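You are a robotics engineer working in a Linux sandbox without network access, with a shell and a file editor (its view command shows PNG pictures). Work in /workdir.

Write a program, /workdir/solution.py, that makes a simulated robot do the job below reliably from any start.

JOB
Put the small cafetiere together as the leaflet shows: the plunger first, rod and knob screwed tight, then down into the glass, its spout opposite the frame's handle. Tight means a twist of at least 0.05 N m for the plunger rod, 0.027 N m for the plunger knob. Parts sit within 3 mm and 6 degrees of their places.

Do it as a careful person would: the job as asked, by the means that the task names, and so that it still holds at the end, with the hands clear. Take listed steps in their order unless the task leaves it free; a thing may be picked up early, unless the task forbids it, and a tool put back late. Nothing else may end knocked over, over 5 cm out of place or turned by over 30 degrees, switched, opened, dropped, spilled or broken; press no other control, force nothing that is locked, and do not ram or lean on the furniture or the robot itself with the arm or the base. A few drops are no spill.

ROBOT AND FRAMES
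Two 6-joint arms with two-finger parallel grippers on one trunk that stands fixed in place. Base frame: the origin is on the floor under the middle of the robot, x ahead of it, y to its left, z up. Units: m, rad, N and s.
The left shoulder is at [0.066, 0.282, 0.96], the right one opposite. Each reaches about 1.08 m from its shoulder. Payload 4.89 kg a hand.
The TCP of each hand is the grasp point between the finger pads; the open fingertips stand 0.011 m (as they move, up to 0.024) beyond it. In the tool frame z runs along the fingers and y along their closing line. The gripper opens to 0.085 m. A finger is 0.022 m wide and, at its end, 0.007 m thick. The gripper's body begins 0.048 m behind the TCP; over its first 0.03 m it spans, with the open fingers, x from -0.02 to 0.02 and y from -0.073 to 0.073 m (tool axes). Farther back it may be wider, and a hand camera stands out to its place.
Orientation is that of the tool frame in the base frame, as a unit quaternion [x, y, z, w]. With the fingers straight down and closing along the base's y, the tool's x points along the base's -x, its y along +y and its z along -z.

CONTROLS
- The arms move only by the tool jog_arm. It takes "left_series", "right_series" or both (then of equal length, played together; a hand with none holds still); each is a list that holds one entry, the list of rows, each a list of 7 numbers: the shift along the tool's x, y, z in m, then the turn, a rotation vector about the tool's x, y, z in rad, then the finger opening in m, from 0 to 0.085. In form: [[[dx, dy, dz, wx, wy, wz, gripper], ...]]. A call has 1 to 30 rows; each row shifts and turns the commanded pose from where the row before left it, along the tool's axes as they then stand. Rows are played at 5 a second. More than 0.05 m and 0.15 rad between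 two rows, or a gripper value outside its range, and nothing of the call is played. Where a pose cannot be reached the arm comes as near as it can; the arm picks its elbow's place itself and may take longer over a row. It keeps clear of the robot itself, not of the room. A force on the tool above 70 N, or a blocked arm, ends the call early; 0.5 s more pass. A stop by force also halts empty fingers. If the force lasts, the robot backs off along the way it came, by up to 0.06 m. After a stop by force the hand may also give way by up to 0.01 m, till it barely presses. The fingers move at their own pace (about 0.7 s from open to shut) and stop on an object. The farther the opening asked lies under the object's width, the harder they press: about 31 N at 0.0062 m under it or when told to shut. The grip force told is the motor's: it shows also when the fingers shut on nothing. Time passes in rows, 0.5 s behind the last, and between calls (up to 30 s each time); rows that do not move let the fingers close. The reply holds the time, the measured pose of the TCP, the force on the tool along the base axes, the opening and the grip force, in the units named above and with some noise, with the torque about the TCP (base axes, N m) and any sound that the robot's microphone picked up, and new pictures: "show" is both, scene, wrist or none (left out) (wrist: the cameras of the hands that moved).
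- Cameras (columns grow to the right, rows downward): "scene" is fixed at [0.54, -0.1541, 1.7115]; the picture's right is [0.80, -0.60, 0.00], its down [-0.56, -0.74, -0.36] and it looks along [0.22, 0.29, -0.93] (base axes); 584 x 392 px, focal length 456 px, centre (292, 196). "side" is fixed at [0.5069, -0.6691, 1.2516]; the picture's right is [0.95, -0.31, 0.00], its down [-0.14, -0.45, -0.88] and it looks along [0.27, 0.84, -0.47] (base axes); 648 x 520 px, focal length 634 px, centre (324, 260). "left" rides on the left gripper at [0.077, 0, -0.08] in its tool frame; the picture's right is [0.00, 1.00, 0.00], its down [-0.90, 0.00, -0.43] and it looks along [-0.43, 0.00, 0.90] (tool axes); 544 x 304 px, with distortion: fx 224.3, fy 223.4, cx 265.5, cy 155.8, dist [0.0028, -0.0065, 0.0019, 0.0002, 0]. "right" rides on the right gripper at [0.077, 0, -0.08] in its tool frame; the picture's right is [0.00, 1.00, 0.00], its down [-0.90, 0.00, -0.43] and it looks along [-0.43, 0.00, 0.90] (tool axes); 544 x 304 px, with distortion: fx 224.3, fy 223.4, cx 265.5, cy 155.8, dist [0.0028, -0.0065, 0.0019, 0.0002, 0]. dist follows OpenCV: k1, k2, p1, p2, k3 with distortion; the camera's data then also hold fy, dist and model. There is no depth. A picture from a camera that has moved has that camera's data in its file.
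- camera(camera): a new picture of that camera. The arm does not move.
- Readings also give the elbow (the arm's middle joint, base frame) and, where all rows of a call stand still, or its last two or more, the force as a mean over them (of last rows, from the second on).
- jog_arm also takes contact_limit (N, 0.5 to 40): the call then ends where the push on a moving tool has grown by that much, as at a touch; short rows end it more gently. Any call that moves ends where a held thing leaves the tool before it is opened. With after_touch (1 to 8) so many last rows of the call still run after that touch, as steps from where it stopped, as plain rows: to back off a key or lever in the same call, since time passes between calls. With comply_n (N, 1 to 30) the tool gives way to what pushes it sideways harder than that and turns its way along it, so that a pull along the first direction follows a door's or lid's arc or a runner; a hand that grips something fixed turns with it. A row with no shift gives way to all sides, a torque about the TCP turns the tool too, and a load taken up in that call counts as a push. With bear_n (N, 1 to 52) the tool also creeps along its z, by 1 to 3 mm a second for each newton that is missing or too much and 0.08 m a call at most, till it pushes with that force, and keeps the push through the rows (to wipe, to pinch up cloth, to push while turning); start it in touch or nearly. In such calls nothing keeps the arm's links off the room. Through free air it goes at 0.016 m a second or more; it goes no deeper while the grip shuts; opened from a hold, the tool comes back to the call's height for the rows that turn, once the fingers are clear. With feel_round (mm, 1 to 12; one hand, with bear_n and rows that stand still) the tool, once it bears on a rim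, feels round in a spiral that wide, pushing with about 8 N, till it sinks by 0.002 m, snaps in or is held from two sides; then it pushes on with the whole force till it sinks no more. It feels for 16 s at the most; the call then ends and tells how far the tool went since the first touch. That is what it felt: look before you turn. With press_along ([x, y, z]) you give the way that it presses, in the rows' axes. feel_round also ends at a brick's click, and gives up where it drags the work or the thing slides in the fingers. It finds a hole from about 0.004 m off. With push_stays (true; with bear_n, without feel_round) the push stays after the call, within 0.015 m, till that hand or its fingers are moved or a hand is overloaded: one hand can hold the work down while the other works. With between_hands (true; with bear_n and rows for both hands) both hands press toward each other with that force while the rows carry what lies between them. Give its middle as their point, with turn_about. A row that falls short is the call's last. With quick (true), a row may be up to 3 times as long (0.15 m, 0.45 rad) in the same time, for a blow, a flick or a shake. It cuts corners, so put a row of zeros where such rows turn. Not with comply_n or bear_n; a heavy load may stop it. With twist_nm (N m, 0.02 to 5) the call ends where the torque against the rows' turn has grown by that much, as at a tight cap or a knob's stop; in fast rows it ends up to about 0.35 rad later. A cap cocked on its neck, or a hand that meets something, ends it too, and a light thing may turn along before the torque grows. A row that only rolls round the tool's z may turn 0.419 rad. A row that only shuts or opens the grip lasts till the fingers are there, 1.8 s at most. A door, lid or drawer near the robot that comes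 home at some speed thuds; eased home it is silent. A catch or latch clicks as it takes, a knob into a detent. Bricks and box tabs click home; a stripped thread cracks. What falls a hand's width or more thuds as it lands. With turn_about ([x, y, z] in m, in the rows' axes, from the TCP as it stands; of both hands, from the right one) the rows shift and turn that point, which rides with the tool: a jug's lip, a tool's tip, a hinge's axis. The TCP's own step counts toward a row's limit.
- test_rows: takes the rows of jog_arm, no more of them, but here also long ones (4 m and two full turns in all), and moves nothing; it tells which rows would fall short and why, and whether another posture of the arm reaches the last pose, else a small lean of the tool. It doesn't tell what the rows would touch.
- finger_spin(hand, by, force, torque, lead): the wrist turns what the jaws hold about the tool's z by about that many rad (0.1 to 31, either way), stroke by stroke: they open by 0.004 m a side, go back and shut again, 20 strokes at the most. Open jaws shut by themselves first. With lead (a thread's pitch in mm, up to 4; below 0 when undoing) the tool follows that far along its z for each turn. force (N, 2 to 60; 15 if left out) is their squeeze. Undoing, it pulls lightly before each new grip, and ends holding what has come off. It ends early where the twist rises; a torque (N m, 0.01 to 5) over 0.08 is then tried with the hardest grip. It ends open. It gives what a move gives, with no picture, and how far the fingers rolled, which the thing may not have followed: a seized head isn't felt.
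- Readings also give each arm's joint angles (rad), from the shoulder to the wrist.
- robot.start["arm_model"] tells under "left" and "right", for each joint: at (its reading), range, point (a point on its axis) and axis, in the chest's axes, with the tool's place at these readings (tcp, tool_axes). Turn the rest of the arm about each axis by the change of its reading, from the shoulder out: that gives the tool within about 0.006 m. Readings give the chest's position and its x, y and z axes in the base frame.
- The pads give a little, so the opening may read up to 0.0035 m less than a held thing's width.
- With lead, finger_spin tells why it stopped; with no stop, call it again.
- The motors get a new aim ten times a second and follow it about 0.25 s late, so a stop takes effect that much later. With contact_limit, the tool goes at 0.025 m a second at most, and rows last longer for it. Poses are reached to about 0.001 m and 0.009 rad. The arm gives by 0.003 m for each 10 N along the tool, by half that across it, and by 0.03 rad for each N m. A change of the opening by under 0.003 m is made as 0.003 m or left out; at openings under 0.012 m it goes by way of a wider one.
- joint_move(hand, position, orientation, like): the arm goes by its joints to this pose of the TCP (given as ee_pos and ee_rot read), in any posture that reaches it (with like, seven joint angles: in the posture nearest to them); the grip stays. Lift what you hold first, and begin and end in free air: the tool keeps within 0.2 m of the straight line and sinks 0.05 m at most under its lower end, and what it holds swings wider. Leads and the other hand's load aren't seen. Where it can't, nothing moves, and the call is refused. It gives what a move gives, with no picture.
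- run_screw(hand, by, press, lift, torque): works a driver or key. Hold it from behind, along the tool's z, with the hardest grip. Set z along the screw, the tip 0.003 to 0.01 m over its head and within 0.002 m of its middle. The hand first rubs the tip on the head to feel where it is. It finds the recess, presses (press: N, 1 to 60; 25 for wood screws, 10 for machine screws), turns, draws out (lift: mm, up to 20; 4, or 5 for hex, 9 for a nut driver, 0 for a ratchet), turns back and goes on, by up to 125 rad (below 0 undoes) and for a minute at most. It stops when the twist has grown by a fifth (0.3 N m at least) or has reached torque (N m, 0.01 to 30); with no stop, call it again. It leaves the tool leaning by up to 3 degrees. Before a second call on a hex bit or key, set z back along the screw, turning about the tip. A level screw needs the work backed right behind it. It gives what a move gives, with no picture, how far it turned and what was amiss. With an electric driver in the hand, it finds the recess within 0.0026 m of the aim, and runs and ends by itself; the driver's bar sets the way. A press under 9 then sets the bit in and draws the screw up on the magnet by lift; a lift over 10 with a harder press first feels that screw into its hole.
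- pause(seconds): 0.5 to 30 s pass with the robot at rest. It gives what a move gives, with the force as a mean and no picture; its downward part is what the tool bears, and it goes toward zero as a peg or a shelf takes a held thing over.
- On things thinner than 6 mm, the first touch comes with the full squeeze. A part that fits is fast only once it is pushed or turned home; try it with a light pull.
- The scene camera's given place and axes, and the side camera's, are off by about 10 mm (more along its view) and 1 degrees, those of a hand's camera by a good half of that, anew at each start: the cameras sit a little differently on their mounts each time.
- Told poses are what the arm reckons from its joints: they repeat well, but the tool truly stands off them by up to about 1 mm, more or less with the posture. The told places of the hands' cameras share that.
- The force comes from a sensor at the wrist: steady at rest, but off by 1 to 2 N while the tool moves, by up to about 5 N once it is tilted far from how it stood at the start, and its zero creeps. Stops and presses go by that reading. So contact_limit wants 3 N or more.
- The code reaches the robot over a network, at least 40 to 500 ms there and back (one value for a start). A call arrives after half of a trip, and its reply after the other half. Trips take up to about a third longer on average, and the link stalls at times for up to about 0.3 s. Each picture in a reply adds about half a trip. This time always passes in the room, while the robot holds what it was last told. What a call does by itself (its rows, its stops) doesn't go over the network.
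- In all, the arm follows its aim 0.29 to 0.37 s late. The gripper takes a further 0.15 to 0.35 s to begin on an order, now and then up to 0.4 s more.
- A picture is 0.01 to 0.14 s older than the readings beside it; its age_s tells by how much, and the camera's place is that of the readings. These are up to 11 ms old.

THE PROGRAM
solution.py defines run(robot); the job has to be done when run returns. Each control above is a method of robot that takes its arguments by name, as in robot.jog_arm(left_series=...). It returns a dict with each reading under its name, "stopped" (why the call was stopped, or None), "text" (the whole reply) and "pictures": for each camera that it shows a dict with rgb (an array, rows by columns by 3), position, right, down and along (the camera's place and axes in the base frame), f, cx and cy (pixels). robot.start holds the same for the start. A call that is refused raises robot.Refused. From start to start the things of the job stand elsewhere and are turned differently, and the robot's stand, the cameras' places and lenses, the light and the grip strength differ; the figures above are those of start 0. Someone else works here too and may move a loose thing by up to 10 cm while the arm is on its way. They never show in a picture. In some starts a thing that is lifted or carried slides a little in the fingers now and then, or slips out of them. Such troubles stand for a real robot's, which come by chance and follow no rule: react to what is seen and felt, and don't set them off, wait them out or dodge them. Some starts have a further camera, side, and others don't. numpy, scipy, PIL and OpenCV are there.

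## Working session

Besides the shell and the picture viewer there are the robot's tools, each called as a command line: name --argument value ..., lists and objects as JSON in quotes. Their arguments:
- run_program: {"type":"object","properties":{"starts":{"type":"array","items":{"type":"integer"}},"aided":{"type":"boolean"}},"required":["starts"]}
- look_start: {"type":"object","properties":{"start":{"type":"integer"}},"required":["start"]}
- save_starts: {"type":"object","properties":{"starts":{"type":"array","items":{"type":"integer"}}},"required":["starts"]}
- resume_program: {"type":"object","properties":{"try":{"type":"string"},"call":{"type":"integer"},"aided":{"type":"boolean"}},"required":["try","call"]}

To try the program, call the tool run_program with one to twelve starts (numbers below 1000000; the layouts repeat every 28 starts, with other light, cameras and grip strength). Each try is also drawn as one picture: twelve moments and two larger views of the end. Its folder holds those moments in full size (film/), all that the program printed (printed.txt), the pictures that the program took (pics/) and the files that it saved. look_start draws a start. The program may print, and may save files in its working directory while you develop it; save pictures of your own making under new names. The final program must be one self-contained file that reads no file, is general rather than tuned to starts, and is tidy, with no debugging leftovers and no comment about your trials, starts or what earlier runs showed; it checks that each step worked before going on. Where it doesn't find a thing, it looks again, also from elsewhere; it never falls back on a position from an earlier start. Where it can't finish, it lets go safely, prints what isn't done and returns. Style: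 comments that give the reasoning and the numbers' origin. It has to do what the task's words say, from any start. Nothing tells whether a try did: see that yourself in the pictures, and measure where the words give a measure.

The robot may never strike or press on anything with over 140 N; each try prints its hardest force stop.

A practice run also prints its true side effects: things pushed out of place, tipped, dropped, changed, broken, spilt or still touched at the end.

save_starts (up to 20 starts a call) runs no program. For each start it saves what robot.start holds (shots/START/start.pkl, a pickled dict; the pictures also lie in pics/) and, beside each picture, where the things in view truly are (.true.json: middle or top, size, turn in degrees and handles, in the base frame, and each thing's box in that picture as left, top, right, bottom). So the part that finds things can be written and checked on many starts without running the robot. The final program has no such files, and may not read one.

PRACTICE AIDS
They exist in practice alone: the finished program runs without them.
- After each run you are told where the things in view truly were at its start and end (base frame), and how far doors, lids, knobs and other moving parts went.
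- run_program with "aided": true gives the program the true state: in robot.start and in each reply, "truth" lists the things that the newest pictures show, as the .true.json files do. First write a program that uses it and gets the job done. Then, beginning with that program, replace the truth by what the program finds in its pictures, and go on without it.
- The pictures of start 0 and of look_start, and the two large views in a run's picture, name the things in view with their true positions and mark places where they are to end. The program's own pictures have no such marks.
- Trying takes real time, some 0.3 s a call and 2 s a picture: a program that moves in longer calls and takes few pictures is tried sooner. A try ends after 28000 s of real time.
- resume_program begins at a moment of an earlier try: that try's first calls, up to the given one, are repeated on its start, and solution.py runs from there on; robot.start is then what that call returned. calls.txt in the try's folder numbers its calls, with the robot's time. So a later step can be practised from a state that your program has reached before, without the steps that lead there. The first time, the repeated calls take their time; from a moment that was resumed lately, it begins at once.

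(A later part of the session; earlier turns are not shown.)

```bash
cd /workdir && ls; ls runs 2>/dev/null | tail -30; cat tools/lg.sh; W=260 tools/lg.sh 022 142 155 235
```

```text
__pycache__
dev
pics
runs
shots
solution.py
src
start0
tools
view
020_start109
020_start110
020_start85
020_start86
020_start88
020_start89
020_start97
020_start98
021_start114
021_start115
021_start118
021_start119
021_start120
021_start122
021_start123
021_start124
021_start127
021_start131
022_start140
022_start141
022_start142
022_start143
022_start144
022_start145
022_start146
022_start147
022_start148
022_start149
022_start150
022_start151
#!/bin/bash
# lg.sh run start from to [pattern to drop]
awk -v a=$3 -v b=$4 '{n=substr($1,2)+0} n>=a&&n<=b' /workdir/runs/$1_start$2/log.txt | grep -v "${5:-zzzz}" | sed -e "s/jog_arm//; s/ w[0-9]*\]/]/; s/ \+/ /g; s/'turn_about': \[[^]]*\]/TA/; s/stopped in row/STOP/; s/: the force on the tool changed.*//; s/'contact_limit'/CL/; s/{'show': 'wrist'}/PIC/; s/ q7 [-0-9.]*//; s/{} //; s/cafetiere //g; s/plunger //g" | cut -c1-${W:-150}
[155 t370] l n3 p[0.7521, 0.078, 0.9479] F[0.0, -0.8, 0.9] Tz0.04 op0.0268 
[156 t371] l n2 p[0.7522, 0.0781, 0.9466] F[-0.2, -0.8, 0.9] Tz0.06 op0.0268 
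[157 t378] {CL: 7} l n30 p[0.7514, 0.0792, 0.8009] F[0.6, -0.8, 0.8] Tz0.04 op0.0268 
[158 t380] {CL: 7} l n2 p[0.7516, 0.0792, 0.7914] F[0.7, -0.8, 0.9] Tz0.06 op0.0268 
[159 t381] l n2 p[0.752, 0.0779, 0.7886] F[0.3, -0.9, 0.8] Tz0.08 op0.0268 
[160 t383] l n1 p[0.752, 0.0779, 0.7886] F[0.3, -1.0, 0.7] Tz0.08 op0.0128 
[161 t384] l n3 p[0.752, 0.0779, 0.7885] F[-0.2, -0.4, 6.1] Tz0.07 op0.0128 
[162 t386] l n3 p[0.7521, 0.0778, 0.7884] F[-0.4, -0.1, 8.3] Tz0.06 op0.0128 
[163 t387] l n3 p[0.7522, 0.0777, 0.7884] F[-0.5, 0.0, 9.9] Tz0.05 op0.0128 
[164 t389] l n3 p[0.7524, 0.0776, 0.7884] F[-0.2, -0.5, 9.8] Tz0.08 op0.0128 
[165 t391] l n3 p[0.7522, 0.0777, 0.7883] F[1.7, -1.5, 10.8] Tz0.06 op0.0128 
[166 t394] {TA, 'twist_nm': 0.06} l n9 p[0.753, 0.0827, 0.787] F[0.6, -1.1, 7.2] Tz0.05 op0.0128 
[166 t394] drift [1. 4.8 4.5] [ 0.278 -0.006 0.343]
[166 t394] TROUBLE the rod turns without getting tight
[167 t396] l n3 p[0.7522, 0.0825, 0.787] F[0.8, -1.0, 0.2] Tz0.04 op0.0248 
[168 t400] l n16 p[0.4309, 0.3307, 1.0804] F[0.1, -0.2, -0.3] Tz0.01 op0.0248 
[169 t404] PIC l n14 p[0.6998, 0.3492, 0.9986] F[0.7, 0.5, 0.2] Tz0.02 op0.0852 r n14 p[0.6992, -0.0202, 0.9968] F[0.2, -0.1, -0.9] Tz0.01 op0.0852 q7 0.382 
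[170 t407] PIC l n8 p[0.6995, 0.1486, 0.9992] F[0.2, 0.4, -0.1] Tz0.01 op0.0604 r n8 p[0.6998, -0.2499, 0.9986] F[-0.6, 0.1, 0.1] Tz0.0 op0.0604 q7 0.058 
[171 t410] PIC l n7 p[0.8492, 0.1481, 0.999] F[0.5, 0.0, -0.2] Tz0.01 op0.0204 r n7 p[0.8499, -0.2501, 0.9977] F[-0.2, 0.3, 0.0] Tz0.0 op0.0204 q7 0.047 
[172 t413] PIC l n8 p[0.8496, 0.349, 0.9976] F[0.3, -0.6, 0.1] Tz0.0 op0.0404 r n8 p[0.8099, -0.0201, 0.997] F[-0.2, -0.2, 0.1] Tz-0.01 op0.0404 q7 0.333 
[172 t413] survey [] cross plae[-0.9 -0.1 0. ]0.43 cafetieref[-0.7 -0.4 0. ]0.32 ko[-2.1 0.3 0. ]0.64 lid straie[-1. 1. 0.]0.39 domed lid[-1.6 0.3 0. ]0.46 cafetiereg[-0.6 0.7 0. ]0.22
[172 t413] bearings glass 136.0 true 132.0 [-0.6 0.7 0. ] frame 313.6 true 313.0 [-0.7 -0.3 0. ]
[172 t413] STEP screw the rod tight
[173 t438] r n15 p[0.4302, -0.4603, 1.0798] F[0.0, 0.6, -0.8] Tz-0.02 op0.0404 
[174 t443] l n19 p[0.7591, 0.0765, 0.9452] F[0.2, 0.5, -0.1] Tz-0.01 op0.0304 
[175 t444] PIC l n1 p[0.7592, 0.0766, 0.9452] F[0.2, 0.4, 0.1] Tz-0.01 op0.0304 
[175 t444] look cross plate moved [ 1.2 -0.1 0. ] sup 0.38 share 1.0 err [ 0.3 -0.2 0. ]
[176 t446] l n4 p[0.761, 0.0781, 0.9453] F[-0.2, -0.1, 0.0] Tz0.01 op0.0304 
[177 t448] PIC l n1 p[0.761, 0.078, 0.9452] F[0.1, -0.3, 0.1] Tz0.0 op0.0304 
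[177 t448] look cross plate moved [ 0.1 -0.1 0. ] sup 0.39 share 1.0 err [ 0.4 -0.3 0. ]
[178 t449] l n2 p[0.7622, 0.0773, 0.9455] F[-0.2, -0.2, -0.2] Tz-0.01 op0.0304 
[179 t451] l n2 p[0.7608, 0.0778, 0.9456] F[0.0, -0.2, -0.3] Tz0.01 op0.0304 
[180 t454] {CL: 7} l n11 p[0.7614, 0.0782, 0.8908] F[0.1, 0.2, 0.2] Tz0.03 op0.0304 
[181 t455] l n2 p[0.7615, 0.0771, 0.8893] F[0.1, -0.5, 0.1] Tz0.02 op0.0304 
[182 t457] l n1 p[0.7616, 0.0774, 0.8895] F[0.4, 0.3, 0.3] Tz0.01 op0.006 
[183 t461] l n15 p[0.7616, 0.0774, 0.8881] F[0.0, -1.1, 4.8] Tz0.08 op0.006 
[183 t461] stroke 52.7 z 0.8881 F 4.7 [0.761, 0.077, 0.832] 170.0 -45.0
[184 t467] l n18 p[0.7613, 0.0777, 0.8882] F[-0.4, -0.4, -0.1] Tz0.01 op0.006 
[185 t471] l n16 p[0.7618, 0.0776, 0.8866] F[-0.3, 0.4, 3.6] Tz0.06 op0.006 
[185 t471] stroke 58.5 z 0.8866 F 3.5 [0.762, 0.077, 0.832] -73.0 73.0
[186 t476] l n11 p[0.7617, 0.0776, 0.8864] F[0.4, -0.4, 0.0] Tz0.0 op0.006 
[187 t477] l n1 p[0.7617, 0.0776, 0.8864] F[0.3, -0.3, 0.1] Tz0.01 op0.03 
[188 t479] l n6 p[0.7607, 0.0773, 0.9609] F[-0.2, -0.4, -0.2] Tz-0.01 op0.03 
[189 t481] PIC l n1 p[0.7608, 0.0773, 0.9609] F[-0.1, -0.5, 0.0] Tz-0.01 op0.03 
[189 t481] look cross plate moved [-0.6 0.2 0. ] sup 0.41 share 1.0 err [-1.2 0.9 0. ]
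[190 t484] l n9 p[0.7267, 0.0581, 0.9483] F[0.1, -0.6, 1.1] Tz0.03 op0.0268 
[191 t485] PIC l n1 p[0.7266, 0.058, 0.9483] F[-0.1, -0.5, 1.1] Tz0.02 op0.0268 
[191 t485] look cross plate moved [ 0.3 -0.7 0. ] sup 0.45 share 0.94 err [-0.8 0.3 0. ]
[192 t487] l n4 p[0.7265, 0.0581, 0.9463] F[-0.1, -0.4, 1.2] Tz-0.01 op0.0268 
[193 t488] PIC l n1 p[0.7265, 0.0581, 0.9463] F[-0.2, -0.4, 1.2] Tz-0.02 op0.0268 
[193 t488] look cross plate moved [-0.2 0.1 0. ] sup 0.45 share 0.94 err [-1. 0.4 0. ]
[194 t490] l n3 p[0.7518, 0.0722, 0.9463] F[-0.5, -1.0, 1.5] Tz0.06 op0.0268 
[195 t491] l n2 p[0.7528, 0.0725, 0.9462] F[-0.4, -0.9, 1.4] Tz0.05 op0.0268 
[196 t498] {CL: 7} l n30 p[0.7533, 0.0723, 0.8007] F[-0.8, -0.6, 1.9] Tz0.02 op0.0268 
[197 t500] {CL: 7} l n2 p[0.7532, 0.0721, 0.7913] F[0.5, -0.7, 1.1] Tz0.09 op0.0268 
[198 t501] l n2 p[0.7528, 0.0726, 0.7886] F[-0.1, -0.3, 1.6] Tz0.01 op0.0268 
[199 t503] l n1 p[0.7529, 0.0726, 0.7887] F[0.0, -0.3, 1.8] Tz0.03 op0.0128 
[200 t505] l n3 p[0.7529, 0.0725, 0.7886] F[-0.5, 0.2, 7.0] Tz0.04 op0.0128 
[201 t506] l n3 p[0.7531, 0.0723, 0.7885] F[-1.1, 0.7, 10.7] Tz0.04 op0.0128 
[202 t508] l n3 p[0.7533, 0.0721, 0.7885] F[-1.4, 0.7, 12.5] Tz0.08 op0.0128 
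[203 t509] l n3 p[0.7535, 0.0719, 0.7887] F[-0.8, 0.4, 12.6] Tz0.06 op0.0124 
[204 t511] l n3 p[0.7533, 0.0719, 0.7886] F[1.2, -0.5, 13.9] Tz0.03 op0.0124 
[204 t511] drift [ 0.4 -0.7 6.9] [ 0.006 -0.011 -0.005]
[205 t512] {TA, 'twist_nm': 0.06} l n9 p[0.7531, 0.0718, 0.7886] F[0.0, -0.7, 2.6] Tz-0.02 op0.0124 STOP 2 (left hand): the torque grew by the amount asked; the commanded pose is now the measured one 
[206 t514] l n3 p[0.7531, 0.0718, 0.7885] F[-0.4, 0.5, 7.1] Tz0.02 op0.0124 
[207 t515] l n3 p[0.7532, 0.0717, 0.7884] F[-1.0, 0.9, 11.0] Tz0.02 op0.0124 
[208 t517] l n3 p[0.7534, 0.0715, 0.7883] F[-1.0, 1.3, 13.1] Tz0.03 op0.0124 
[209 t519] l n3 p[0.7537, 0.0713, 0.7884] F[-0.4, 1.0, 13.2] Tz0.02 op0.0124 
[210 t520] l n3 p[0.7538, 0.0712, 0.7884] F[-0.3, 0.5, 13.2] Tz0.03 op0.0124 
[211 t522] {TA} l n5 p[0.7525, 0.0737, 0.7877] F[-0.2, -1.6, 12.4] Tz0.14 op0.0128 
[211 t522] drift [-0.5 2. 5.6] [ 0.189 -0.011 0.221]
[211 t522] tight rod 12.5 -88.0 -88.0 64.0
[212 t524] l n3 p[0.7521, 0.0748, 0.7873] F[0.4, -0.2, 1.3] Tz0.01 op0.028 
[213 t527] l n10 p[0.694, 0.0613, 0.9626] F[0.9, -0.1, 1.2] Tz0.0 op0.028 
[214 t528] PIC l n1 p[0.694, 0.0613, 0.9626] F[0.7, -0.2, 1.6] Tz0.01 op0.028 
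[214 t528] look cross plate moved [ 0.6 -1.1 0. ] sup 0.51 share 1.0 err [-1.4 0.2 0. ]
[214 t528] STEP put the lid strainer on
[214 t528] take lid strainer right pitch 0.55 [15. 15.]
[215 t532] l n10 p[0.4291, 0.3294, 1.081] F[0.7, -0.1, 0.9] Tz0.02 op0.028 
[216 t536] r n16 p[0.8946, -0.0381, 0.9462] F[-0.6, -0.1, 0.3] Tz-0.04 op0.0404 
[217 t538] PIC r n1 p[0.8948, -0.0383, 0.9465] F[-0.7, -0.2, 0.0] Tz-0.04 op0.0404 
[217 t538] look lid strainer moved [-0.8 -0.9 0. ] sup 0.71 share 1.0 err [-1.8 0.1 0. ]
[218 t540] r n7 p[0.924, -0.0304, 0.8066] F[-0.5, 0.3, 0.0] Tz-0.06 op0.0404 
[219 t542] PIC r n1 p[0.924, -0.0304, 0.8067] F[-0.5, 0.2, 0.3] Tz-0.05 op0.0404 
[219 t542] look lid strainer moved [0.9 0.1 0. ] sup 0.57 share 1.0 err [-0.9 0.2 0. ]
[220 t543] r n2 p[0.9241, -0.0305, 0.8067] F[-0.3, 0.2, 0.7] Tz-0.06 op0.0404 
[221 t545] r n2 p[0.9227, -0.0306, 0.8065] F[-0.5, 0.3, 0.8] Tz-0.03 op0.0404 
[222 t547] {CL: 7} r n5 p[0.9227, -0.0306, 0.7864] F[-0.5, 0.4, 0.1] Tz-0.06 op0.0404 
[223 t548] r n2 p[0.9238, -0.0305, 0.7832] F[-0.4, -0.2, 0.4] Tz-0.01 op0.0404 
[224 t550] r n1 p[0.9238, -0.0304, 0.7834] F[-0.4, -0.2, 0.4] Tz0.0 op0.02 
[225 t551] PIC r n1 p[0.9238, -0.0304, 0.7834] F[-0.7, -0.1, 0.3] Tz-0.01 op0.02 
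[225 t551] held err [-0.9 0.4 -0.6]
[225 t551] inhand lid strainer 0.58 [0.5 0.1 0.2] -0.001 err [-0.9 0.4 -0.6] tilt 0 op 0.02
[226 t553] r n4 p[0.9237, -0.0306, 0.8033] F[-0.4, -0.1, -0.2] Tz-0.04 op0.02 
[227 t557] r n12 p[0.7125, 0.1153, 0.9735] F[-0.1, 0.0, -0.1] Tz-0.04 op0.02 
[228 t558] PIC r n1 p[0.7127, 0.1151, 0.9735] F[0.0, -0.2, 0.2] Tz-0.02 op0.02 
[228 t558] inhand lid strainer 0.55 [0.7 0.2 0.2] -0.011 err [-0.8 -0. -0.4] tilt 0 op 0.02
[228 t558] look cross plate moved [-1.3 0.1 0. ] sup 0.7 share 1.0 err [-2.7 0.3 0. ]
[229 t560] r n4 p[0.7127, 0.1151, 0.9735] F[-0.1, 0.0, -0.2] Tz-0.03 op0.02 
[230 t561] PIC r n1 p[0.7127, 0.1151, 0.9735] F[0.1, 0.0, 0.3] Tz-0.03 op0.02 
[230 t561] inhand lid strainer 0.54 [0.7 0.2 0.2] -0.011 err [-0.8 -0. -0.4] tilt 0 op 0.02
[230 t561] look cross plate moved [-0. -0. 0.] sup 0.7 share 1.0 err [-2.7 0.3 0. ]
[231 t563] r n4 p[0.7537, 0.0742, 0.9737] F[-0.9, 0.3, 0.2] Tz-0.06 op0.02 
[232 t565] r n2 p[0.7535, 0.0744, 0.9737] F[-1.1, 0.2, 0.0] Tz-0.03 op0.02 
[233 t567] {CL: 5} r n6 p[0.7535, 0.0743, 0.958] F[-0.9, -0.2, -0.1] Tz-0.03 op0.02 
[234 t568] r n2 p[0.7535, 0.0743, 0.958] F[-0.9, 0.1, -0.1] Tz-0.04 op0.02 
[235 t570] r n2 p[0.754, 0.0752, 0.9577] F[-0.8, -0.9, 0.2] Tz0.01 op0.02 
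```

```bash
cd /workdir; grep -l "sound" runs/022_*/log.txt | head; grep -h "sound" runs/02*/log.txt | sed 's/.*{/{/' | sort | uniq -c | sort -rn | head
```

```text
(no output)
```

```bash
cd /workdir && for s in 140 141 142 143 144 145 146 147 148 149 150 151; do echo == $s; grep -n "twist_nm\|turn_about" runs/022_start$s/log.txt | sed -e "s/'turn_about': \[[^]]*\]/TA/; s/ w[0-9]*\]/]/; s/ \+/ /g; s/(left hand).*//; s/(right hand).*//; s/p\[[^]]*\]//" | cut -c1-140; done
```

```text
== 140
195:[119 t253] jog_arm {TA} r n10  F[-0.8, -1.4, 6.2] Tz0.04 op0.006 q7 0.592 
262:[164 t389] jog_arm {TA, 'twist_nm': 0.06} l n9  F[-2.1, 0.0, 0.8] Tz0.0 op0.0123 q7 0.347 stopped in row 3 
267:[169 t397] jog_arm {TA} l n5  F[0.6, 1.7, 8.6] Tz0.09 op0.0123 q7 0.04 
406:[256 t562] jog_arm {TA} l n10  F[-1.3, 0.4, 5.9] Tz0.0 op0.0249 q7 -0.585 
451:[287 t666] jog_arm {TA, 'twist_nm': 0.06} l n9  F[-0.1, 0.0, 1.9] Tz-0.05 op0.0249 q7 -0.016 stopped in row 2 
456:[292 t674] jog_arm {TA} l n5  F[1.0, -0.9, 10.7] Tz0.07 op0.0249 q7 -0.309 
== 141
216:[129 t251] jog_arm {TA} r n10  F[0.2, -1.7, 5.0] Tz0.0 op0.0061 q7 0.668 
287:[177 t389] jog_arm {TA, 'twist_nm': 0.06} l n9  F[1.1, -1.5, 0.6] Tz0.07 op0.0129 q7 0.161 stopped in row 9 
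292:[182 t396] jog_arm {TA} l n5  F[0.7, -1.2, 9.8] Tz0.14 op0.0129 q7 -0.126 
444:[277 t573] jog_arm {TA} r n10  F[1.8, -0.1, 4.7] Tz0.14 op0.0248 q7 2.482 
493:[311 t682] jog_arm {TA, 'twist_nm': 0.06} l n9  F[0.5, -0.6, 1.4] Tz-0.04 op0.0245 q7 -0.005 stopped in row 2 
498:[316 t690] jog_arm {TA} l n5  F[0.3, -1.0, 9.0] Tz0.06 op0.0245 q7 -0.304 
== 142
198:[118 t248] jog_arm {TA} r n10  F[-0.2, -1.3, 6.0] Tz-0.02 op0.0056 q7 0.7 
267:[166 t394] jog_arm {TA, 'twist_nm': 0.06} l n9  F[0.6, -1.1, 7.2] Tz0.05 op0.0128 q7 -0.161 
319:[205 t512] jog_arm {TA, 'twist_nm': 0.06} l n9  F[0.0, -0.7, 2.6] Tz-0.02 op0.0124 q7 0.833 stopped in row 2 
325:[211 t522] jog_arm {TA} l n5  F[-0.2, -1.6, 12.4] Tz0.14 op0.0128 q7 0.503 
464:[303 t709] jog_arm {TA} l n10  F[-0.3, 0.4, 6.1] Tz0.02 op0.0248 q7 -0.719 
511:[335 t820] jog_arm {TA, 'twist_nm': 0.06} l n9  F[-0.1, 0.9, 1.7] Tz-0.02 op0.024 q7 -0.014 stopped in row 2 
517:[341 t830] jog_arm {TA} l n5  F[-0.6, 0.1, 12.0] Tz0.06 op0.024 q7 -0.307 
== 143
192:[119 t243] jog_arm {TA} r n10  F[0.7, -0.1, 6.0] Tz0.02 op0.0056 q7 0.497 
259:[166 t381] jog_arm {TA, 'twist_nm': 0.06} r n9  F[1.8, -0.6, -1.1] Tz0.08 op0.0125 q7 -0.396 stopped in row 3 
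265:[172 t391] jog_arm {TA} r n5  F[0.8, -0.3, 8.0] Tz0.18 op0.0127 q7 -0.101 
423:[276 t592] jog_arm {TA} l n10  F[-0.8, 0.2, 6.5] Tz-0.02 op0.0248 q7 -0.515 
471:[309 t702] jog_arm {TA, 'twist_nm': 0.06} l n9  F[0.2, 0.7, 1.4] Tz-0.03 op0.0248 q7 -0.009 stopped in row 2 
475:[313 t708] jog_arm {TA} l n5  F[0.3, -0.4, 10.1] Tz0.06 op0.0248 q7 -0.304 
== 144
199:[122 t235] jog_arm {TA} r n10  F[1.0, -0.8, 5.9] Tz-0.05 op0.0058 q7 0.651 
294:[186 t405] jog_arm {TA, 'twist_nm': 0.06} r n9  F[0.0, -1.5, 0.7] Tz-0.11 op0.013 q7 -1.857 stopped in row 3 
297:[189 t410] jog_arm {TA} r n5  F[0.5, 0.2, 6.4] Tz-0.13 op0.013 q7 -1.497 
434:[275 t566] jog_arm {TA} l n10  F[-1.6, -1.5, 2.6] Tz0.07 op0.0245 q7 -2.203 
505:[325 t708] jog_arm {TA, 'twist_nm': 0.06} r n9  F[0.7, -0.1, 1.0] Tz-0.05 op0.0248 q7 0.012 stopped in row 2 
509:[329 t714] jog_arm {TA} r n5  F[1.5, 0.1, 9.0] Tz0.05 op0.0248 q7 0.3 
== 145
234:[141 t350] jog_arm {TA} r n10  F[-0.4, -0.7, 3.9] Tz-0.01 op0.0059 q7 0.482 
300:[186 t481] jog_arm {TA, 'twist_nm': 0.06} l n9  F[-0.5, 0.8, 2.9] Tz-0.11 op0.0128 q7 0.457 stopped in row 3 
306:[192 t490] jog_arm {TA} l n5  F[-0.8, 2.3, 14.1] Tz0.0 op0.0128 q7 0.152 
466:[295 t716] jog_arm {TA} l n10  F[-1.5, 1.4, 6.2] Tz0.0 op0.0245 q7 0.024 
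514:[328 t821] jog_arm {TA, 'twist_nm': 0.06} l n9  F[0.2, -0.4, 1.3] Tz-0.02 op0.0245 q7 -0.005 stopped in row 2 
520:[334 t830] jog_arm {TA} l n5  F[0.8, -0.6, 11.1] Tz0.06 op0.0245 q7 -0.298 
== 146
190:[116 t244] jog_arm {TA} r n10  F[0.3, -1.5, 5.5] Tz0.0 op0.0056 q7 0.564 
256:[163 t389] jog_arm {TA, 'twist_nm': 0.06} l n9  F[-0.3, -2.3, 2.7] Tz0.07 op0.0125 q7 0.483 stopped in row 2 
260:[167 t396] jog_arm {TA} l n5  F[0.9, -1.0, 11.8] Tz0.13 op0.0125 q7 0.173 
393:[254 t585] jog_arm {TA} l n10  F[0.4, -1.1, 6.4] Tz0.0 op0.0248 q7 -1.204 
441:[287 t698] jog_arm {TA, 'twist_nm': 0.06} l n9  F[0.5, 0.4, 0.2] Tz-0.02 op0.0243 q7 -0.002 stopped in row 2 
445:[291 t705] jog_arm {TA} l n5  F[0.9, 0.0, 10.1] Tz0.07 op0.0243 q7 -0.298 
== 147
172:[100 t179] jog_arm {TA} r n10  F[-0.5, 0.7, 3.7] Tz-0.01 op0.0055 q7 0.744 
240:[147 t306] jog_arm {TA, 'twist_nm': 0.06} r n9  F[-0.7, 0.1, 0.9] Tz-0.12 op0.0129 q7 -0.431 stopped in row 3 
246:[153 t314] jog_arm {TA} r n5  F[0.2, 0.5, 8.0] Tz0.07 op0.0129 q7 -0.138 
390:[244 t464] jog_arm {TA} l n10  F[0.9, 0.0, 6.1] Tz0.0 op0.0248 q7 -1.246 
439:[278 t568] jog_arm {TA, 'twist_nm': 0.06} l n9  F[0.7, 0.5, 0.7] Tz-0.02 op0.0244 q7 -0.01 stopped in row 2 
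444:[283 t575] jog_arm {TA} l n5  F[0.7, 0.2, 9.9] Tz0.08 op0.0244 q7 -0.304 
== 148
201:[117 t246] jog_arm {TA} r n10  F[-0.1, -1.1, 5.5] Tz-0.02 op0.0058 q7 0.661 
270:[163 t384] jog_arm {TA, 'twist_nm': 0.06} r n9  F[0.3, -0.8, 1.7] Tz0.0 op0.0128 q7 -0.613 stopped in row 2 
276:[169 t394] jog_arm {TA} r n5  F[1.3, -1.2, 10.6] Tz0.15 op0.0128 q7 -0.3 
413:[253 t553] jog_arm {TA} r n10  F[-0.1, -1.5, 5.6] Tz0.03 op0.024 q7 0.698 
462:[287 t664] jog_arm {TA, 'twist_nm': 0.06} r n9  F[0.0, -0.3, 1.1] Tz-0.07 op0.025 q7 0.009 stopped in row 2 
467:[292 t672] jog_arm {TA} r n5  F[0.3, -2.2, 10.8] Tz0.04 op0.025 q7 0.307 
== 149
219:[137 t310] jog_arm {TA} r n10  F[-0.4, 0.0, 6.1] Tz0.03 op0.0061 q7 0.607 
285:[183 t456] jog_arm {TA, 'twist_nm': 0.06} r n9  F[2.6, 0.1, 1.7] Tz0.15 op0.013 q7 -0.091 stopped in row 8 
291:[189 t467] jog_arm {TA} r n5  F[2.5, -1.0, 11.1] Tz0.1 op0.013 q7 0.194 
431:[280 t654] jog_arm {TA} l n10  F[-0.7, -0.3, 7.3] Tz0.02 op0.0245 q7 -0.634 
477:[312 t768] jog_arm {TA, 'twist_nm': 0.06} l n9  F[-0.2, 0.0, 1.2] Tz-0.01 op0.0248 q7 -0.012 stopped in row 2 
482:[317 t777] jog_arm {TA} l n5  F[-0.4, 0.8, 11.1] Tz0.07 op0.0248 q7 -0.305 
== 150
190:[118 t213] jog_arm {TA} r n10  F[-0.5, -0.8, 3.6] Tz0.02 op0.006 q7 0.391 
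259:[167 t348] jog_arm {TA, 'twist_nm': 0.06} r n9  F[0.0, -4.1, -1.7] Tz-0.09 op0.0128 q7 -1.491 stopped in row 4 
265:[173 t356] jog_arm {TA} r n5  F[0.4, -3.5, 6.0] Tz0.03 op0.0128 q7 -1.11 
433:[288 t550] jog_arm {TA} l n10  F[0.1, 0.0, 4.6] Tz0.01 op0.0248 q7 -0.445 
480:[321 t652] jog_arm {TA, 'twist_nm': 0.06} l n9  F[-0.5, -0.3, -0.2] Tz-0.02 op0.0248 q7 -0.007 stopped in row 2 
485:[326 t659] jog_arm {TA} l n5  F[-1.8, -0.6, 9.7] Tz0.07 op0.0248 q7 -0.298 
== 151
206:[124 t260] jog_arm {TA} r n10  F[-0.4, -0.3, 5.5] Tz0.01 op0.0057 q7 0.557 
274:[169 t396] jog_arm {TA, 'twist_nm': 0.06} l n9  F[-2.5, 0.0, 0.0] Tz-0.09 op0.0127 q7 0.454 stopped in row 2 
280:[175 t405] jog_arm {TA} l n5  F[-1.3, 1.9, 7.0] Tz0.09 op0.0127 q7 0.136 
436:[275 t593] jog_arm {TA} l n10  F[-1.6, -0.8, 5.3] Tz-0.01 op0.0248 q7 -1.084 
484:[308 t702] jog_arm {TA, 'twist_nm': 0.06} l n9  F[0.7, -0.1, 0.3] Tz-0.05 op0.0248 q7 -0.002 stopped in row 2 
488:[312 t708] jog_arm {TA} l n5  F[0.5, 0.2, 9.7] Tz0.04 op0.0248 q7 -0.302 
```

```bash
cd /workdir && for s in 141 142 149 140; do echo == $s; grep  "stroke\|tight " runs/022_start$s/log.txt | sed -e "s/ w[0-9]*\]/]/" | awk '{print}' | cut -c1-110 | head -14; done
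```

```text
== 141
[143 t281] stroke 6.6 z 0.8881 F 5.1 [0.771, 0.061, 0.836] 85.0 -117.0
[145 t291] stroke 12.4 z 0.8875 F 4.6 [0.771, 0.061, 0.836] 112.0 -117.0
[147 t301] stroke 18.2 z 0.887 F 5.3 [0.772, 0.061, 0.835] 139.0 -118.0
[149 t310] stroke 24.0 z 0.8866 F 5.3 [0.772, 0.061, 0.834] 167.0 -118.0
[151 t320] stroke 29.8 z 0.8861 F 4.3 [0.772, 0.061, 0.833] -165.0 -118.0
[153 t330] stroke 35.6 z 0.8854 F 4.6 [0.772, 0.061, 0.833] -138.0 -119.0
[155 t339] stroke 41.4 z 0.8852 F 5.7 [0.771, 0.061, 0.832] -103.0 41.0
[157 t349] stroke 47.2 z 0.8851 F 6.9 [0.772, 0.061, 0.832] -72.0 73.0
[182 t396] tight plunger rod 10.5 -93.0 -93.0 57.0
[291 t603] stroke 6.6 z 0.9277 F 5.6 [0.774, 0.06, 0.913] 51.0 56.0
[293 t613] stroke 12.4 z 0.9272 F 5.8 [0.774, 0.06, 0.913] 78.0 56.0
[295 t622] stroke 18.2 z 0.9269 F 5.9 [0.774, 0.06, 0.912] 106.0 56.0
[297 t632] stroke 24.0 z 0.9264 F 5.8 [0.774, 0.06, 0.911] 133.0 56.0
[299 t642] stroke 29.8 z 0.926 F 6.2 [0.774, 0.06, 0.91] 161.0 56.0
== 142
[132 t281] stroke 6.5 z 0.8879 F 4.8 [0.762, 0.079, 0.836] 107.0 -92.0
[134 t291] stroke 12.3 z 0.8873 F 5.2 [0.762, 0.079, 0.835] 135.0 -93.0
[136 t301] stroke 18.1 z 0.8866 F 5.6 [0.762, 0.079, 0.835] 163.0 -93.0
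[138 t311] stroke 23.9 z 0.8861 F 5.9 [0.762, 0.079, 0.834] -169.0 -94.0
[140 t321] stroke 29.7 z 0.8856 F 6.2 [0.762, 0.079, 0.833] -141.0 -94.0
[142 t331] stroke 35.5 z 0.8852 F 6.0 [0.762, 0.079, 0.833] -111.0 -95.0
[144 t341] stroke 41.3 z 0.8839 F 5.5 [0.762, 0.079, 0.832] -36.0 108.0
[146 t352] stroke 47.1 z 0.8827 F 6.0 [0.762, 0.079, 0.832] 51.0 -164.0
[183 t461] stroke 52.7 z 0.8881 F 4.7 [0.761, 0.077, 0.832] 170.0 -45.0
[185 t471] stroke 58.5 z 0.8866 F 3.5 [0.762, 0.077, 0.832] -73.0 73.0
[211 t522] tight plunger rod 12.5 -88.0 -88.0 64.0
[315 t737] stroke 6.5 z 0.929 F 4.9 [0.762, 0.077, 0.913] -46.0 63.0
[317 t747] stroke 12.3 z 0.9281 F 5.0 [0.763, 0.077, 0.913] -19.0 63.0
[319 t757] stroke 18.1 z 0.927 F 5.2 [0.763, 0.076, 0.912] 9.0 63.0
== 149
[150 t342] stroke 6.6 z 0.8882 F 4.2 [0.749, 0.014, 0.836] 74.0 -91.0
[152 t352] stroke 12.4 z 0.8871 F 4.2 [0.749, 0.014, 0.836] 104.0 -92.0
[154 t362] stroke 18.2 z 0.8865 F 4.4 [0.749, 0.014, 0.835] 134.0 -93.0
[156 t372] stroke 24.0 z 0.8856 F 4.7 [0.749, 0.014, 0.834] 163.0 -93.0
[158 t382] stroke 29.8 z 0.8847 F 4.7 [0.749, 0.014, 0.833] -169.0 -93.0
[160 t393] stroke 35.6 z 0.8838 F 5.0 [0.749, 0.014, 0.833] -140.0 -93.0
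[162 t404] stroke 41.4 z 0.8832 F 4.8 [0.749, 0.014, 0.832] -89.0 83.0
[164 t414] stroke 47.2 z 0.8813 F 3.2 [0.748, 0.014, 0.832] 55.0 -132.0
[189 t467] tight plunger rod 10.5 34.0 34.0 -144.0
[292 t683] stroke 6.6 z 0.9285 F 5.0 [0.751, 0.014, 0.913] 108.0 -144.0
[294 t694] stroke 12.4 z 0.928 F 4.7 [0.751, 0.014, 0.913] 136.0 -144.0
[296 t704] stroke 18.2 z 0.9274 F 4.4 [0.752, 0.013, 0.912] 163.0 -145.0
[298 t714] stroke 24.0 z 0.9271 F 5.4 [0.752, 0.013, 0.911] -169.0 -145.0
[300 t724] stroke 29.8 z 0.9267 F 5.5 [0.752, 0.014, 0.91] -141.0 -145.0
== 140
[132 t283] stroke 6.4 z 0.8885 F 6.8 [0.68, 0.191, 0.836] 126.0 58.0
[134 t293] stroke 12.2 z 0.8874 F 6.5 [0.68, 0.19, 0.836] 153.0 57.0
[136 t303] stroke 18.0 z 0.8868 F 6.1 [0.68, 0.191, 0.835] -179.0 57.0
[138 t313] stroke 23.8 z 0.8862 F 6.5 [0.68, 0.19, 0.834] -152.0 56.0
[140 t323] stroke 29.6 z 0.8855 F 5.9 [0.68, 0.191, 0.833] -125.0 56.0
[142 t333] stroke 35.4 z 0.8847 F 5.8 [0.68, 0.191, 0.833] -97.0 55.0
[144 t343] stroke 41.2 z 0.884 F 5.6 [0.68, 0.191, 0.832] -64.0 -141.0
[146 t353] stroke 47.0 z 0.8833 F 6.2 [0.681, 0.19, 0.832] -4.0 -78.0
[169 t397] tight plunger rod 10.5 -25.0 -25.0 -94.0
[268 t588] stroke 6.4 z 0.929 F 6.4 [0.683, 0.192, 0.913] -83.0 -95.0
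[270 t598] stroke 12.2 z 0.9276 F 5.8 [0.683, 0.192, 0.913] -55.0 -96.0
[272 t607] stroke 18.0 z 0.9268 F 5.4 [0.683, 0.192, 0.912] -27.0 -96.0
[274 t617] stroke 23.8 z 0.9254 F 5.6 [0.684, 0.192, 0.911] 0.0 -96.0
[276 t627] stroke 29.6 z 0.9244 F 5.7 [0.684, 0.192, 0.91] 28.0 -96.0
```

```bash
cd /workdir && W=200 tools/lg.sh 022 142 384 396; cat tools/slips.py; for r in 018 019 020 022; do echo RUN $r; python tools/slips.py $r 2>&1 | tail -8; done; grep -h TROUBLE runs/0{18,19,20,22}_*/log.txt | sed 's/^\[[^]]*\]//' | sort | uniq -c | sort -rn
```

```text
[384 t926] l n2 p[0.8803, 0.3744, 0.9646] F[-1.4, 1.2, 1.9] Tz-0.14 op0.0848 
[385 t932] {CL: 7} l n24 p[0.8805, 0.3742, 0.8485] F[-1.2, 1.8, 1.7] Tz-0.1 op0.0848 
[386 t933] l n2 p[0.88, 0.375, 0.8455] F[-1.1, 1.0, 1.8] Tz-0.07 op0.0848 
[387 t936] l n1 p[0.8801, 0.375, 0.8455] F[-1.2, 1.1, 1.7] Tz-0.09 op0.068 
[388 t937] PIC l n1 p[0.8801, 0.375, 0.8455] F[-1.3, 1.1, 1.6] Tz-0.11 op0.068 
[388 t937] held err [ 0.9 -1.8 -0.4]
[388 t937] inhand glass 0.59 [-0.1 2. 0.2] 0.009 err [ 0.9 -1.8 -0.4] tilt 0 op 0.068
[389 t939] l n4 p[0.8802, 0.3744, 0.8651] F[-1.1, 1.4, -1.9] Tz-0.13 op0.068 
[390 t941] l n8 p[0.8593, 0.2418, 0.9809] F[-0.9, 1.6, -1.0] Tz-0.09 op0.068 
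[391 t942] PIC l n1 p[0.8595, 0.2422, 0.9812] F[-0.9, 1.9, -1.0] Tz-0.09 op0.068 
[391 t942] inhand glass 0.61 [-0.6 2. 0.2] 0.009 err [ 0.4 -0.4 0.3] tilt 1 op 0.068
[391 t942] look frame moved [0. 0. 0.] sup 0.0 share 0.0 err [ 0.1 -0.3 0. ]
[392 t944] l n4 p[0.8586, 0.2433, 0.9816] F[-1.2, 1.7, -1.7] Tz-0.14 op0.068 
[393 t946] PIC l n1 p[0.8586, 0.2433, 0.9816] F[-1.2, 1.5, -1.9] Tz-0.13 op0.068 
[393 t946] inhand glass 0.59 [-0.4 2.1 0.2] 0.01 err [-0.2 -1.2 -0.3] tilt 0 op 0.068
[393 t946] look frame moved [0. 0. 0.] sup 0.0 share 0.0 err [ 0.1 -0.3 0. ]
[393 t946] TROUBLE the frame is not where it was
[394 t948] l n8 p[0.8798, 0.3744, 0.8833] F[-0.9, 1.3, -1.5] Tz-0.08 op0.068 
[395 t954] {CL: 3.5} l n20 p[0.8803, 0.3748, 0.8455] F[-1.1, 1.6, -1.4] Tz-0.08 op0.068 STOP 20 (left hand)
[396 t956] l n3 p[0.8804, 0.3749, 0.8458] F[-1.3, 1.1, 1.3] Tz-0.11 op0.0852 
import re,sys,glob,numpy as np
for f in sorted(glob.glob(f'runs/{sys.argv[1]}_start*/log.txt')):
    out=[];cur=None
    for l in open(f):
        m=re.match(r'\[(\d+) .*?\] take (.*?) (left|right)',l)
        if m: cur=[m[2],m[1],[]]; out.append(cur)
        m=re.search(r'inhand (.*?) ([\d.]+) \[(.*?)\] (\S+) err \[(.*?)\] tilt (\S+)',l)
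        if m and cur: cur[2].append((np.array(m[5].split(),float),m[6]))
    for n,c,e in out:
        if len(e)>1:
            d=np.array([x[0]-e[0][0] for x in e[1:]])
            if np.abs(d).max()>1.5: print(f[5:-8],n,c,[ (x.round(1).tolist(),t[1]) for x,t in zip(d,e[1:])])
RUN 018
018_start29 cafetiere glass 348 [([0.5, 2.9, 0.5], '0'), ([0.5, 2.7, -0.1], '0')]
018_start33 plunger rod 89 [([-0.9, 1.1, 19.9], '0'), ([-0.7, 1.3, 20.3], '0')]
018_start41 plunger rod 86 [([-0.9, 1.1, -0.1], '0'), ([-0.3, 1.7, -0.4], '0')]
018_start45 plunger rod 100 [([-1.7, 1.9, 0.4], '0'), ([-1.1, 1.6, 0.2], '0')]
018_start45 cafetiere glass 333 [([2.0, -0.3, 0.3], '0'), ([1.0, -0.3, 0.3], '0')]
018_start48 domed lid 174 [([4.3, -1.5, -17.6], '0'), ([4.4, -1.5, -16.9], '0')]
018_start49 lid strainer 152 [([1.1, 1.4, -4.2], '1'), ([1.1, 0.7, -4.5], '1')]
018_start49 cafetiere glass 327 [([-1.1, -2.1, 0.6], '0'), ([-1.4, -2.0, 0.3], '0')]
RUN 019
019_start58 plunger rod 112 [([-2.7, 3.5, 0.4], '0'), ([-2.5, 4.0, -0.6], '0')]
019_start58 plunger rod 170 [([2.5, -2.2, -0.1], '0'), ([1.9, -1.4, 0.7], '1')]
019_start63 cross plate 294 [([-1.8, 0.9, 0.8], '1'), ([-1.8, 0.9, 0.8], '1')]
019_start63 cafetiere glass 340 [([0.0, 1.9, 0.9], '0'), ([-0.5, 1.1, 0.5], '0')]
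019_start64 cafetiere glass 364 [([0.3, -0.4, 7.7], '1'), ([0.4, -0.5, 8.1], '1')]
019_start67 plunger rod 113 [([1.8, 0.2, 0.4], '1'), ([1.4, -0.6, 0.2], '0')]
019_start72 plunger rod 93 [([1.0, -2.2, 0.0], '1'), ([1.3, -1.2, -0.4], '0')]
019_start78 plunger rod 92 [([-1.4, -0.9, 1.8], '1'), ([-0.7, -0.9, 1.7], '0')]
RUN 020
020_start110 cafetiere glass 326 [([-0.9, 0.5, 0.4], '1'), ([-1.9, 0.7, 0.4], '1')]
020_start85 cafetiere glass 351 [([0.2, 1.4, 2.9], '0'), ([0.0, 0.7, 3.4], '0')]
020_start88 plunger rod 94 [([0.0, 0.5, 4.3], '0'), ([0.9, 0.0, 4.0], '0')]
020_start89 plunger rod 124 [([-0.9, 2.1, 0.1], '1'), ([-1.1, 1.3, -0.3], '0')]
020_start89 domed lid 269 [([2.5, -0.7, -9.8], '1'), ([3.1, -0.9, -9.7], '0')]
020_start89 cafetiere glass 397 [([0.7, 1.9, 0.1], '1'), ([1.2, 2.2, -0.3], '1')]
020_start97 cafetiere glass 341 [([0.8, 1.1, 0.5], '0'), ([0.7, 1.8, 0.4], '0')]
020_start98 plunger rod 111 [([-0.8, -0.5, 0.7], '0'), ([-0.2, -0.8, 1.9], '0')]
RUN 022
022_start140 domed lid 202 [([1.3, -1.6, -0.3], '0'), ([0.2, -0.9, 0.6], '0')]
022_start140 cross plate 295 [([-0.7, -1.2, 0.5], '1'), ([0.1, -2.3, 0.4], '1')]
022_start142 fine filter 21 [([0.1, 0.8, 0.4], '0'), ([0.8, -0.1, -2.9], '0')]
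022_start142 plunger rod 92 [([-0.3, -0.5, -0.3], '0'), ([-0.9, -0.3, 1.6], '0')]
022_start151 cafetiere glass 349 [([0.7, 1.6, 0.4], '0'), ([0.1, 1.3, 1.0], '0')]
      9  TROUBLE the cafetiere frame is not where it was
      9  TROUBLE cannot find the cross plate, the plunger rod
      7  TROUBLE the cross plate is not where it was
      6  TROUBLE the lid strainer is not where it was
      6  TROUBLE the domed lid is not where it was
      6  TROUBLE no hand can get at the cross plate
      5  TROUBLE no hand can get at the plunger knob
      5  TROUBLE cannot find the plunger rod
      4  TROUBLE the plunger rod went down beside its thread
      3  TROUBLE the right hand did not get where it was sent (stopped in row 4 (right hand): the held thing left the tool; the commanded pose is now the measured one)
      3  TROUBLE the plunger rod does not go on
      3  TROUBLE the left hand did not get where it was sent (stopped in row 4 (left hand): the held thing left the tool; the commanded pose is now the measured one)
      3  TROUBLE the fingers shut to 0.0000 m at the cross plate, which is 0.0060 m wide
      2  TROUBLE the right hand did not get where it was sent (stopped in row 7 (right hand): the held thing left the tool; the commanded pose is now the measured one)
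      2  TROUBLE the right hand did not get where it was sent (stopped in row 5 (right hand): the held thing left the tool; the commanded pose is now the measured one)
      2  TROUBLE the right hand did not get where it was sent (None)
      2  TROUBLE the cafetiere glass is not where it was
      2  TROUBLE cannot find the cross plate
      1  TROUBLE the spout does not come opposite the handle
      1  TROUBLE the plunger rod turns without getting tight
      1  TROUBLE the plunger rod is not in its place
      1  TROUBLE the plunger rod is no longer between the fingers
      1  TROUBLE the cafetiere glass does not go on
```

```bash
cd /workdir && for f in $(grep -l "left the tool\|slipped out" runs/0{17,18,19,20,22}_*/log.txt); do echo "== $f"; grep -n "TROUBLE\|\] take \|survey" $f | grep -B1 -A3 "left the tool\|slipped out" | sed -e 's/ w[0-9]*\]/]/; s/; the commanded pose.*//; s/did not get where it was sent//' | cut -c1-150 | head -8; done; ls runs | sed 's/_start.*//' | sort | uniq -c | tail -8
```

```text
== runs/018_start46/log.txt
153:[89 t165] take plunger rod right pitch 0.18 [15. 45.]
169:[100 t181] TROUBLE the right hand  (stopped in row 5 (right hand): the held thing left the tool
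175:[105 t195] survey [] cross plae[-2.4  0.7  0. ]0.39 cafetieref[-3.   0.6  0. ]0.30 plunger ko[-3.8 -0.4  0. ]0.45 lid straie[-1.6 -0.4  0. ]0.48 p
179:[105 t195] take plunger rod right pitch 0.18 [15. 45.]
270:[164 t347] TROUBLE the cafetiere frame is not where it was
== runs/019_start71/log.txt
343:[215 t478] take domed lid right pitch 0.55 [30. 30.]
359:[225 t495] TROUBLE the right hand  (stopped in row 4 (right hand): the held thing left the tool
365:[230 t511] survey [] cross plae[-0.6 -2.1  0. ]0.34 cafetieref[-2.4 -1.6  0. ]0.30 plunger ko[ 0.2 -1.1  0. ]0.60 domed lid[-1.3 -1.9  0. ]0.47 ca
369:[230 t511] take domed lid right pitch 0.55 [ 0. 15.]
418:[265 t593] survey [] cross plae[ 0.4 -1.2  0. ]0.36 cafetieref[ 1.2 -1.2  0. ]0.32 plunger ko[ 0.2 -1.4  0. ]0.59 cafetiereg[-0.  -0.8  0. ]0.34
== runs/020_start101/log.txt
325:[200 t443] take domed lid right pitch 0.55 [ 0. 30.]
343:[213 t466] TROUBLE the right hand  (stopped in row 7 (right hand): the held thing left the tool
349:[218 t480] survey [] cross plae[-0.7  0.5  0. ]0.42 cafetieref[-0.  -0.4  0. ]0.35 plunger ko[-0.3 -0.   0. ]0.66 domed lid[ 2.3 -6.6  0. ]0.26 ca
352:[218 t480] take domed lid right pitch 0.55 [330.  30.]
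357:[221 t496] TROUBLE the domed lid is not where it was
== runs/020_start104/log.txt
606:[385 t886] take cafetiere glass left pitch 0.95 [330.  30.]
622:[396 t908] TROUBLE the left hand  (stopped in row 4 (left hand): the held thing left the tool
628:[401 t922] survey [] cafetiereg[0.2 0.3 0. ]0.39 cafetieref[-1.4 -0.5  0. ]0.33
645:[410 t950] take cafetiere glass left pitch 0.95 [210.  30.]
689:[439 t1021] take cafetiere glass left pitch 0.95 [ 30. 345.]
== runs/020_start86/log.txt
166:[100 t182] take plunger rod right pitch 0.18 [15. 45.]
184:[112 t202] TROUBLE the right hand  (stopped in row 5 (right hand): the held thing left the tool
190:[117 t216] survey [] cross plae[0.  0.4 0. ]0.48 cafetieref[-0.2 -0.6  0. ]0.35 plunger ko[-1.1  0.2  0. ]0.66 lid straie[-0.4  0.5  0. ]0.44 plun
193:[117 t216] take plunger rod right pitch 0.18 [45. 45.]
310:[199 t415] take lid strainer right pitch 0.55 [15. 15.]
== runs/020_start89/log.txt
27:[14 t52] take cross plate left pitch -0.0 [345. 345.]
44:[26 t85] TROUBLE the left hand  (stopped in row 4 (left hand): the held thing left the tool
50:[31 t101] survey [] fine filtr[-0.5 -0.8  0. ]0.62 coarse fit[-0.3 -0.3  0. ]0.53 cafetieref[-0.7  0.   0. ]0.42 plunger ko[0.8 0.5 0. ]0.72 lid st
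54:[31 t101] take cross plate left pitch -0.0 [315. 315.]
78:[48 t146] take fine filter left pitch -0.0 [285. 330.]
--
321:[203 t475] take lid strainer right pitch 0.55 [30. 30.]
339:[216 t499] TROUBLE the right hand  (stopped in row 4 (right hand): the held thing left the tool
== runs/022_start145/log.txt
133:[77 t201] take spiral plate left pitch -0.0 [300. 330.]
153:[88 t218] TROUBLE the left hand  (stopped in row 4 (left hand): the held thing left the tool
159:[93 t234] survey [] cross plae[ 0.6 -1.3  0. ]0.43 cafetieref[-1.1 -0.3  0. ]0.39 plunger ko[-0.4 -1.3  0. ]0.65 lid straie[-0.7 -1.8  0. ]0.47 pl
162:[93 t234] take spiral plate right pitch -0.0 [30. 60.]
199:[117 t305] take plunger rod right pitch 0.18 [15. 60.]
--
360:[225 t554] take domed lid right pitch 0.55 [330.  15.]
376:[236 t573] TROUBLE the right hand  (stopped in row 4 (right hand): the held thing left the tool
      1 015
     11 016
      4 017
     12 018
     12 019
     12 020
     10 021
     12 022
```

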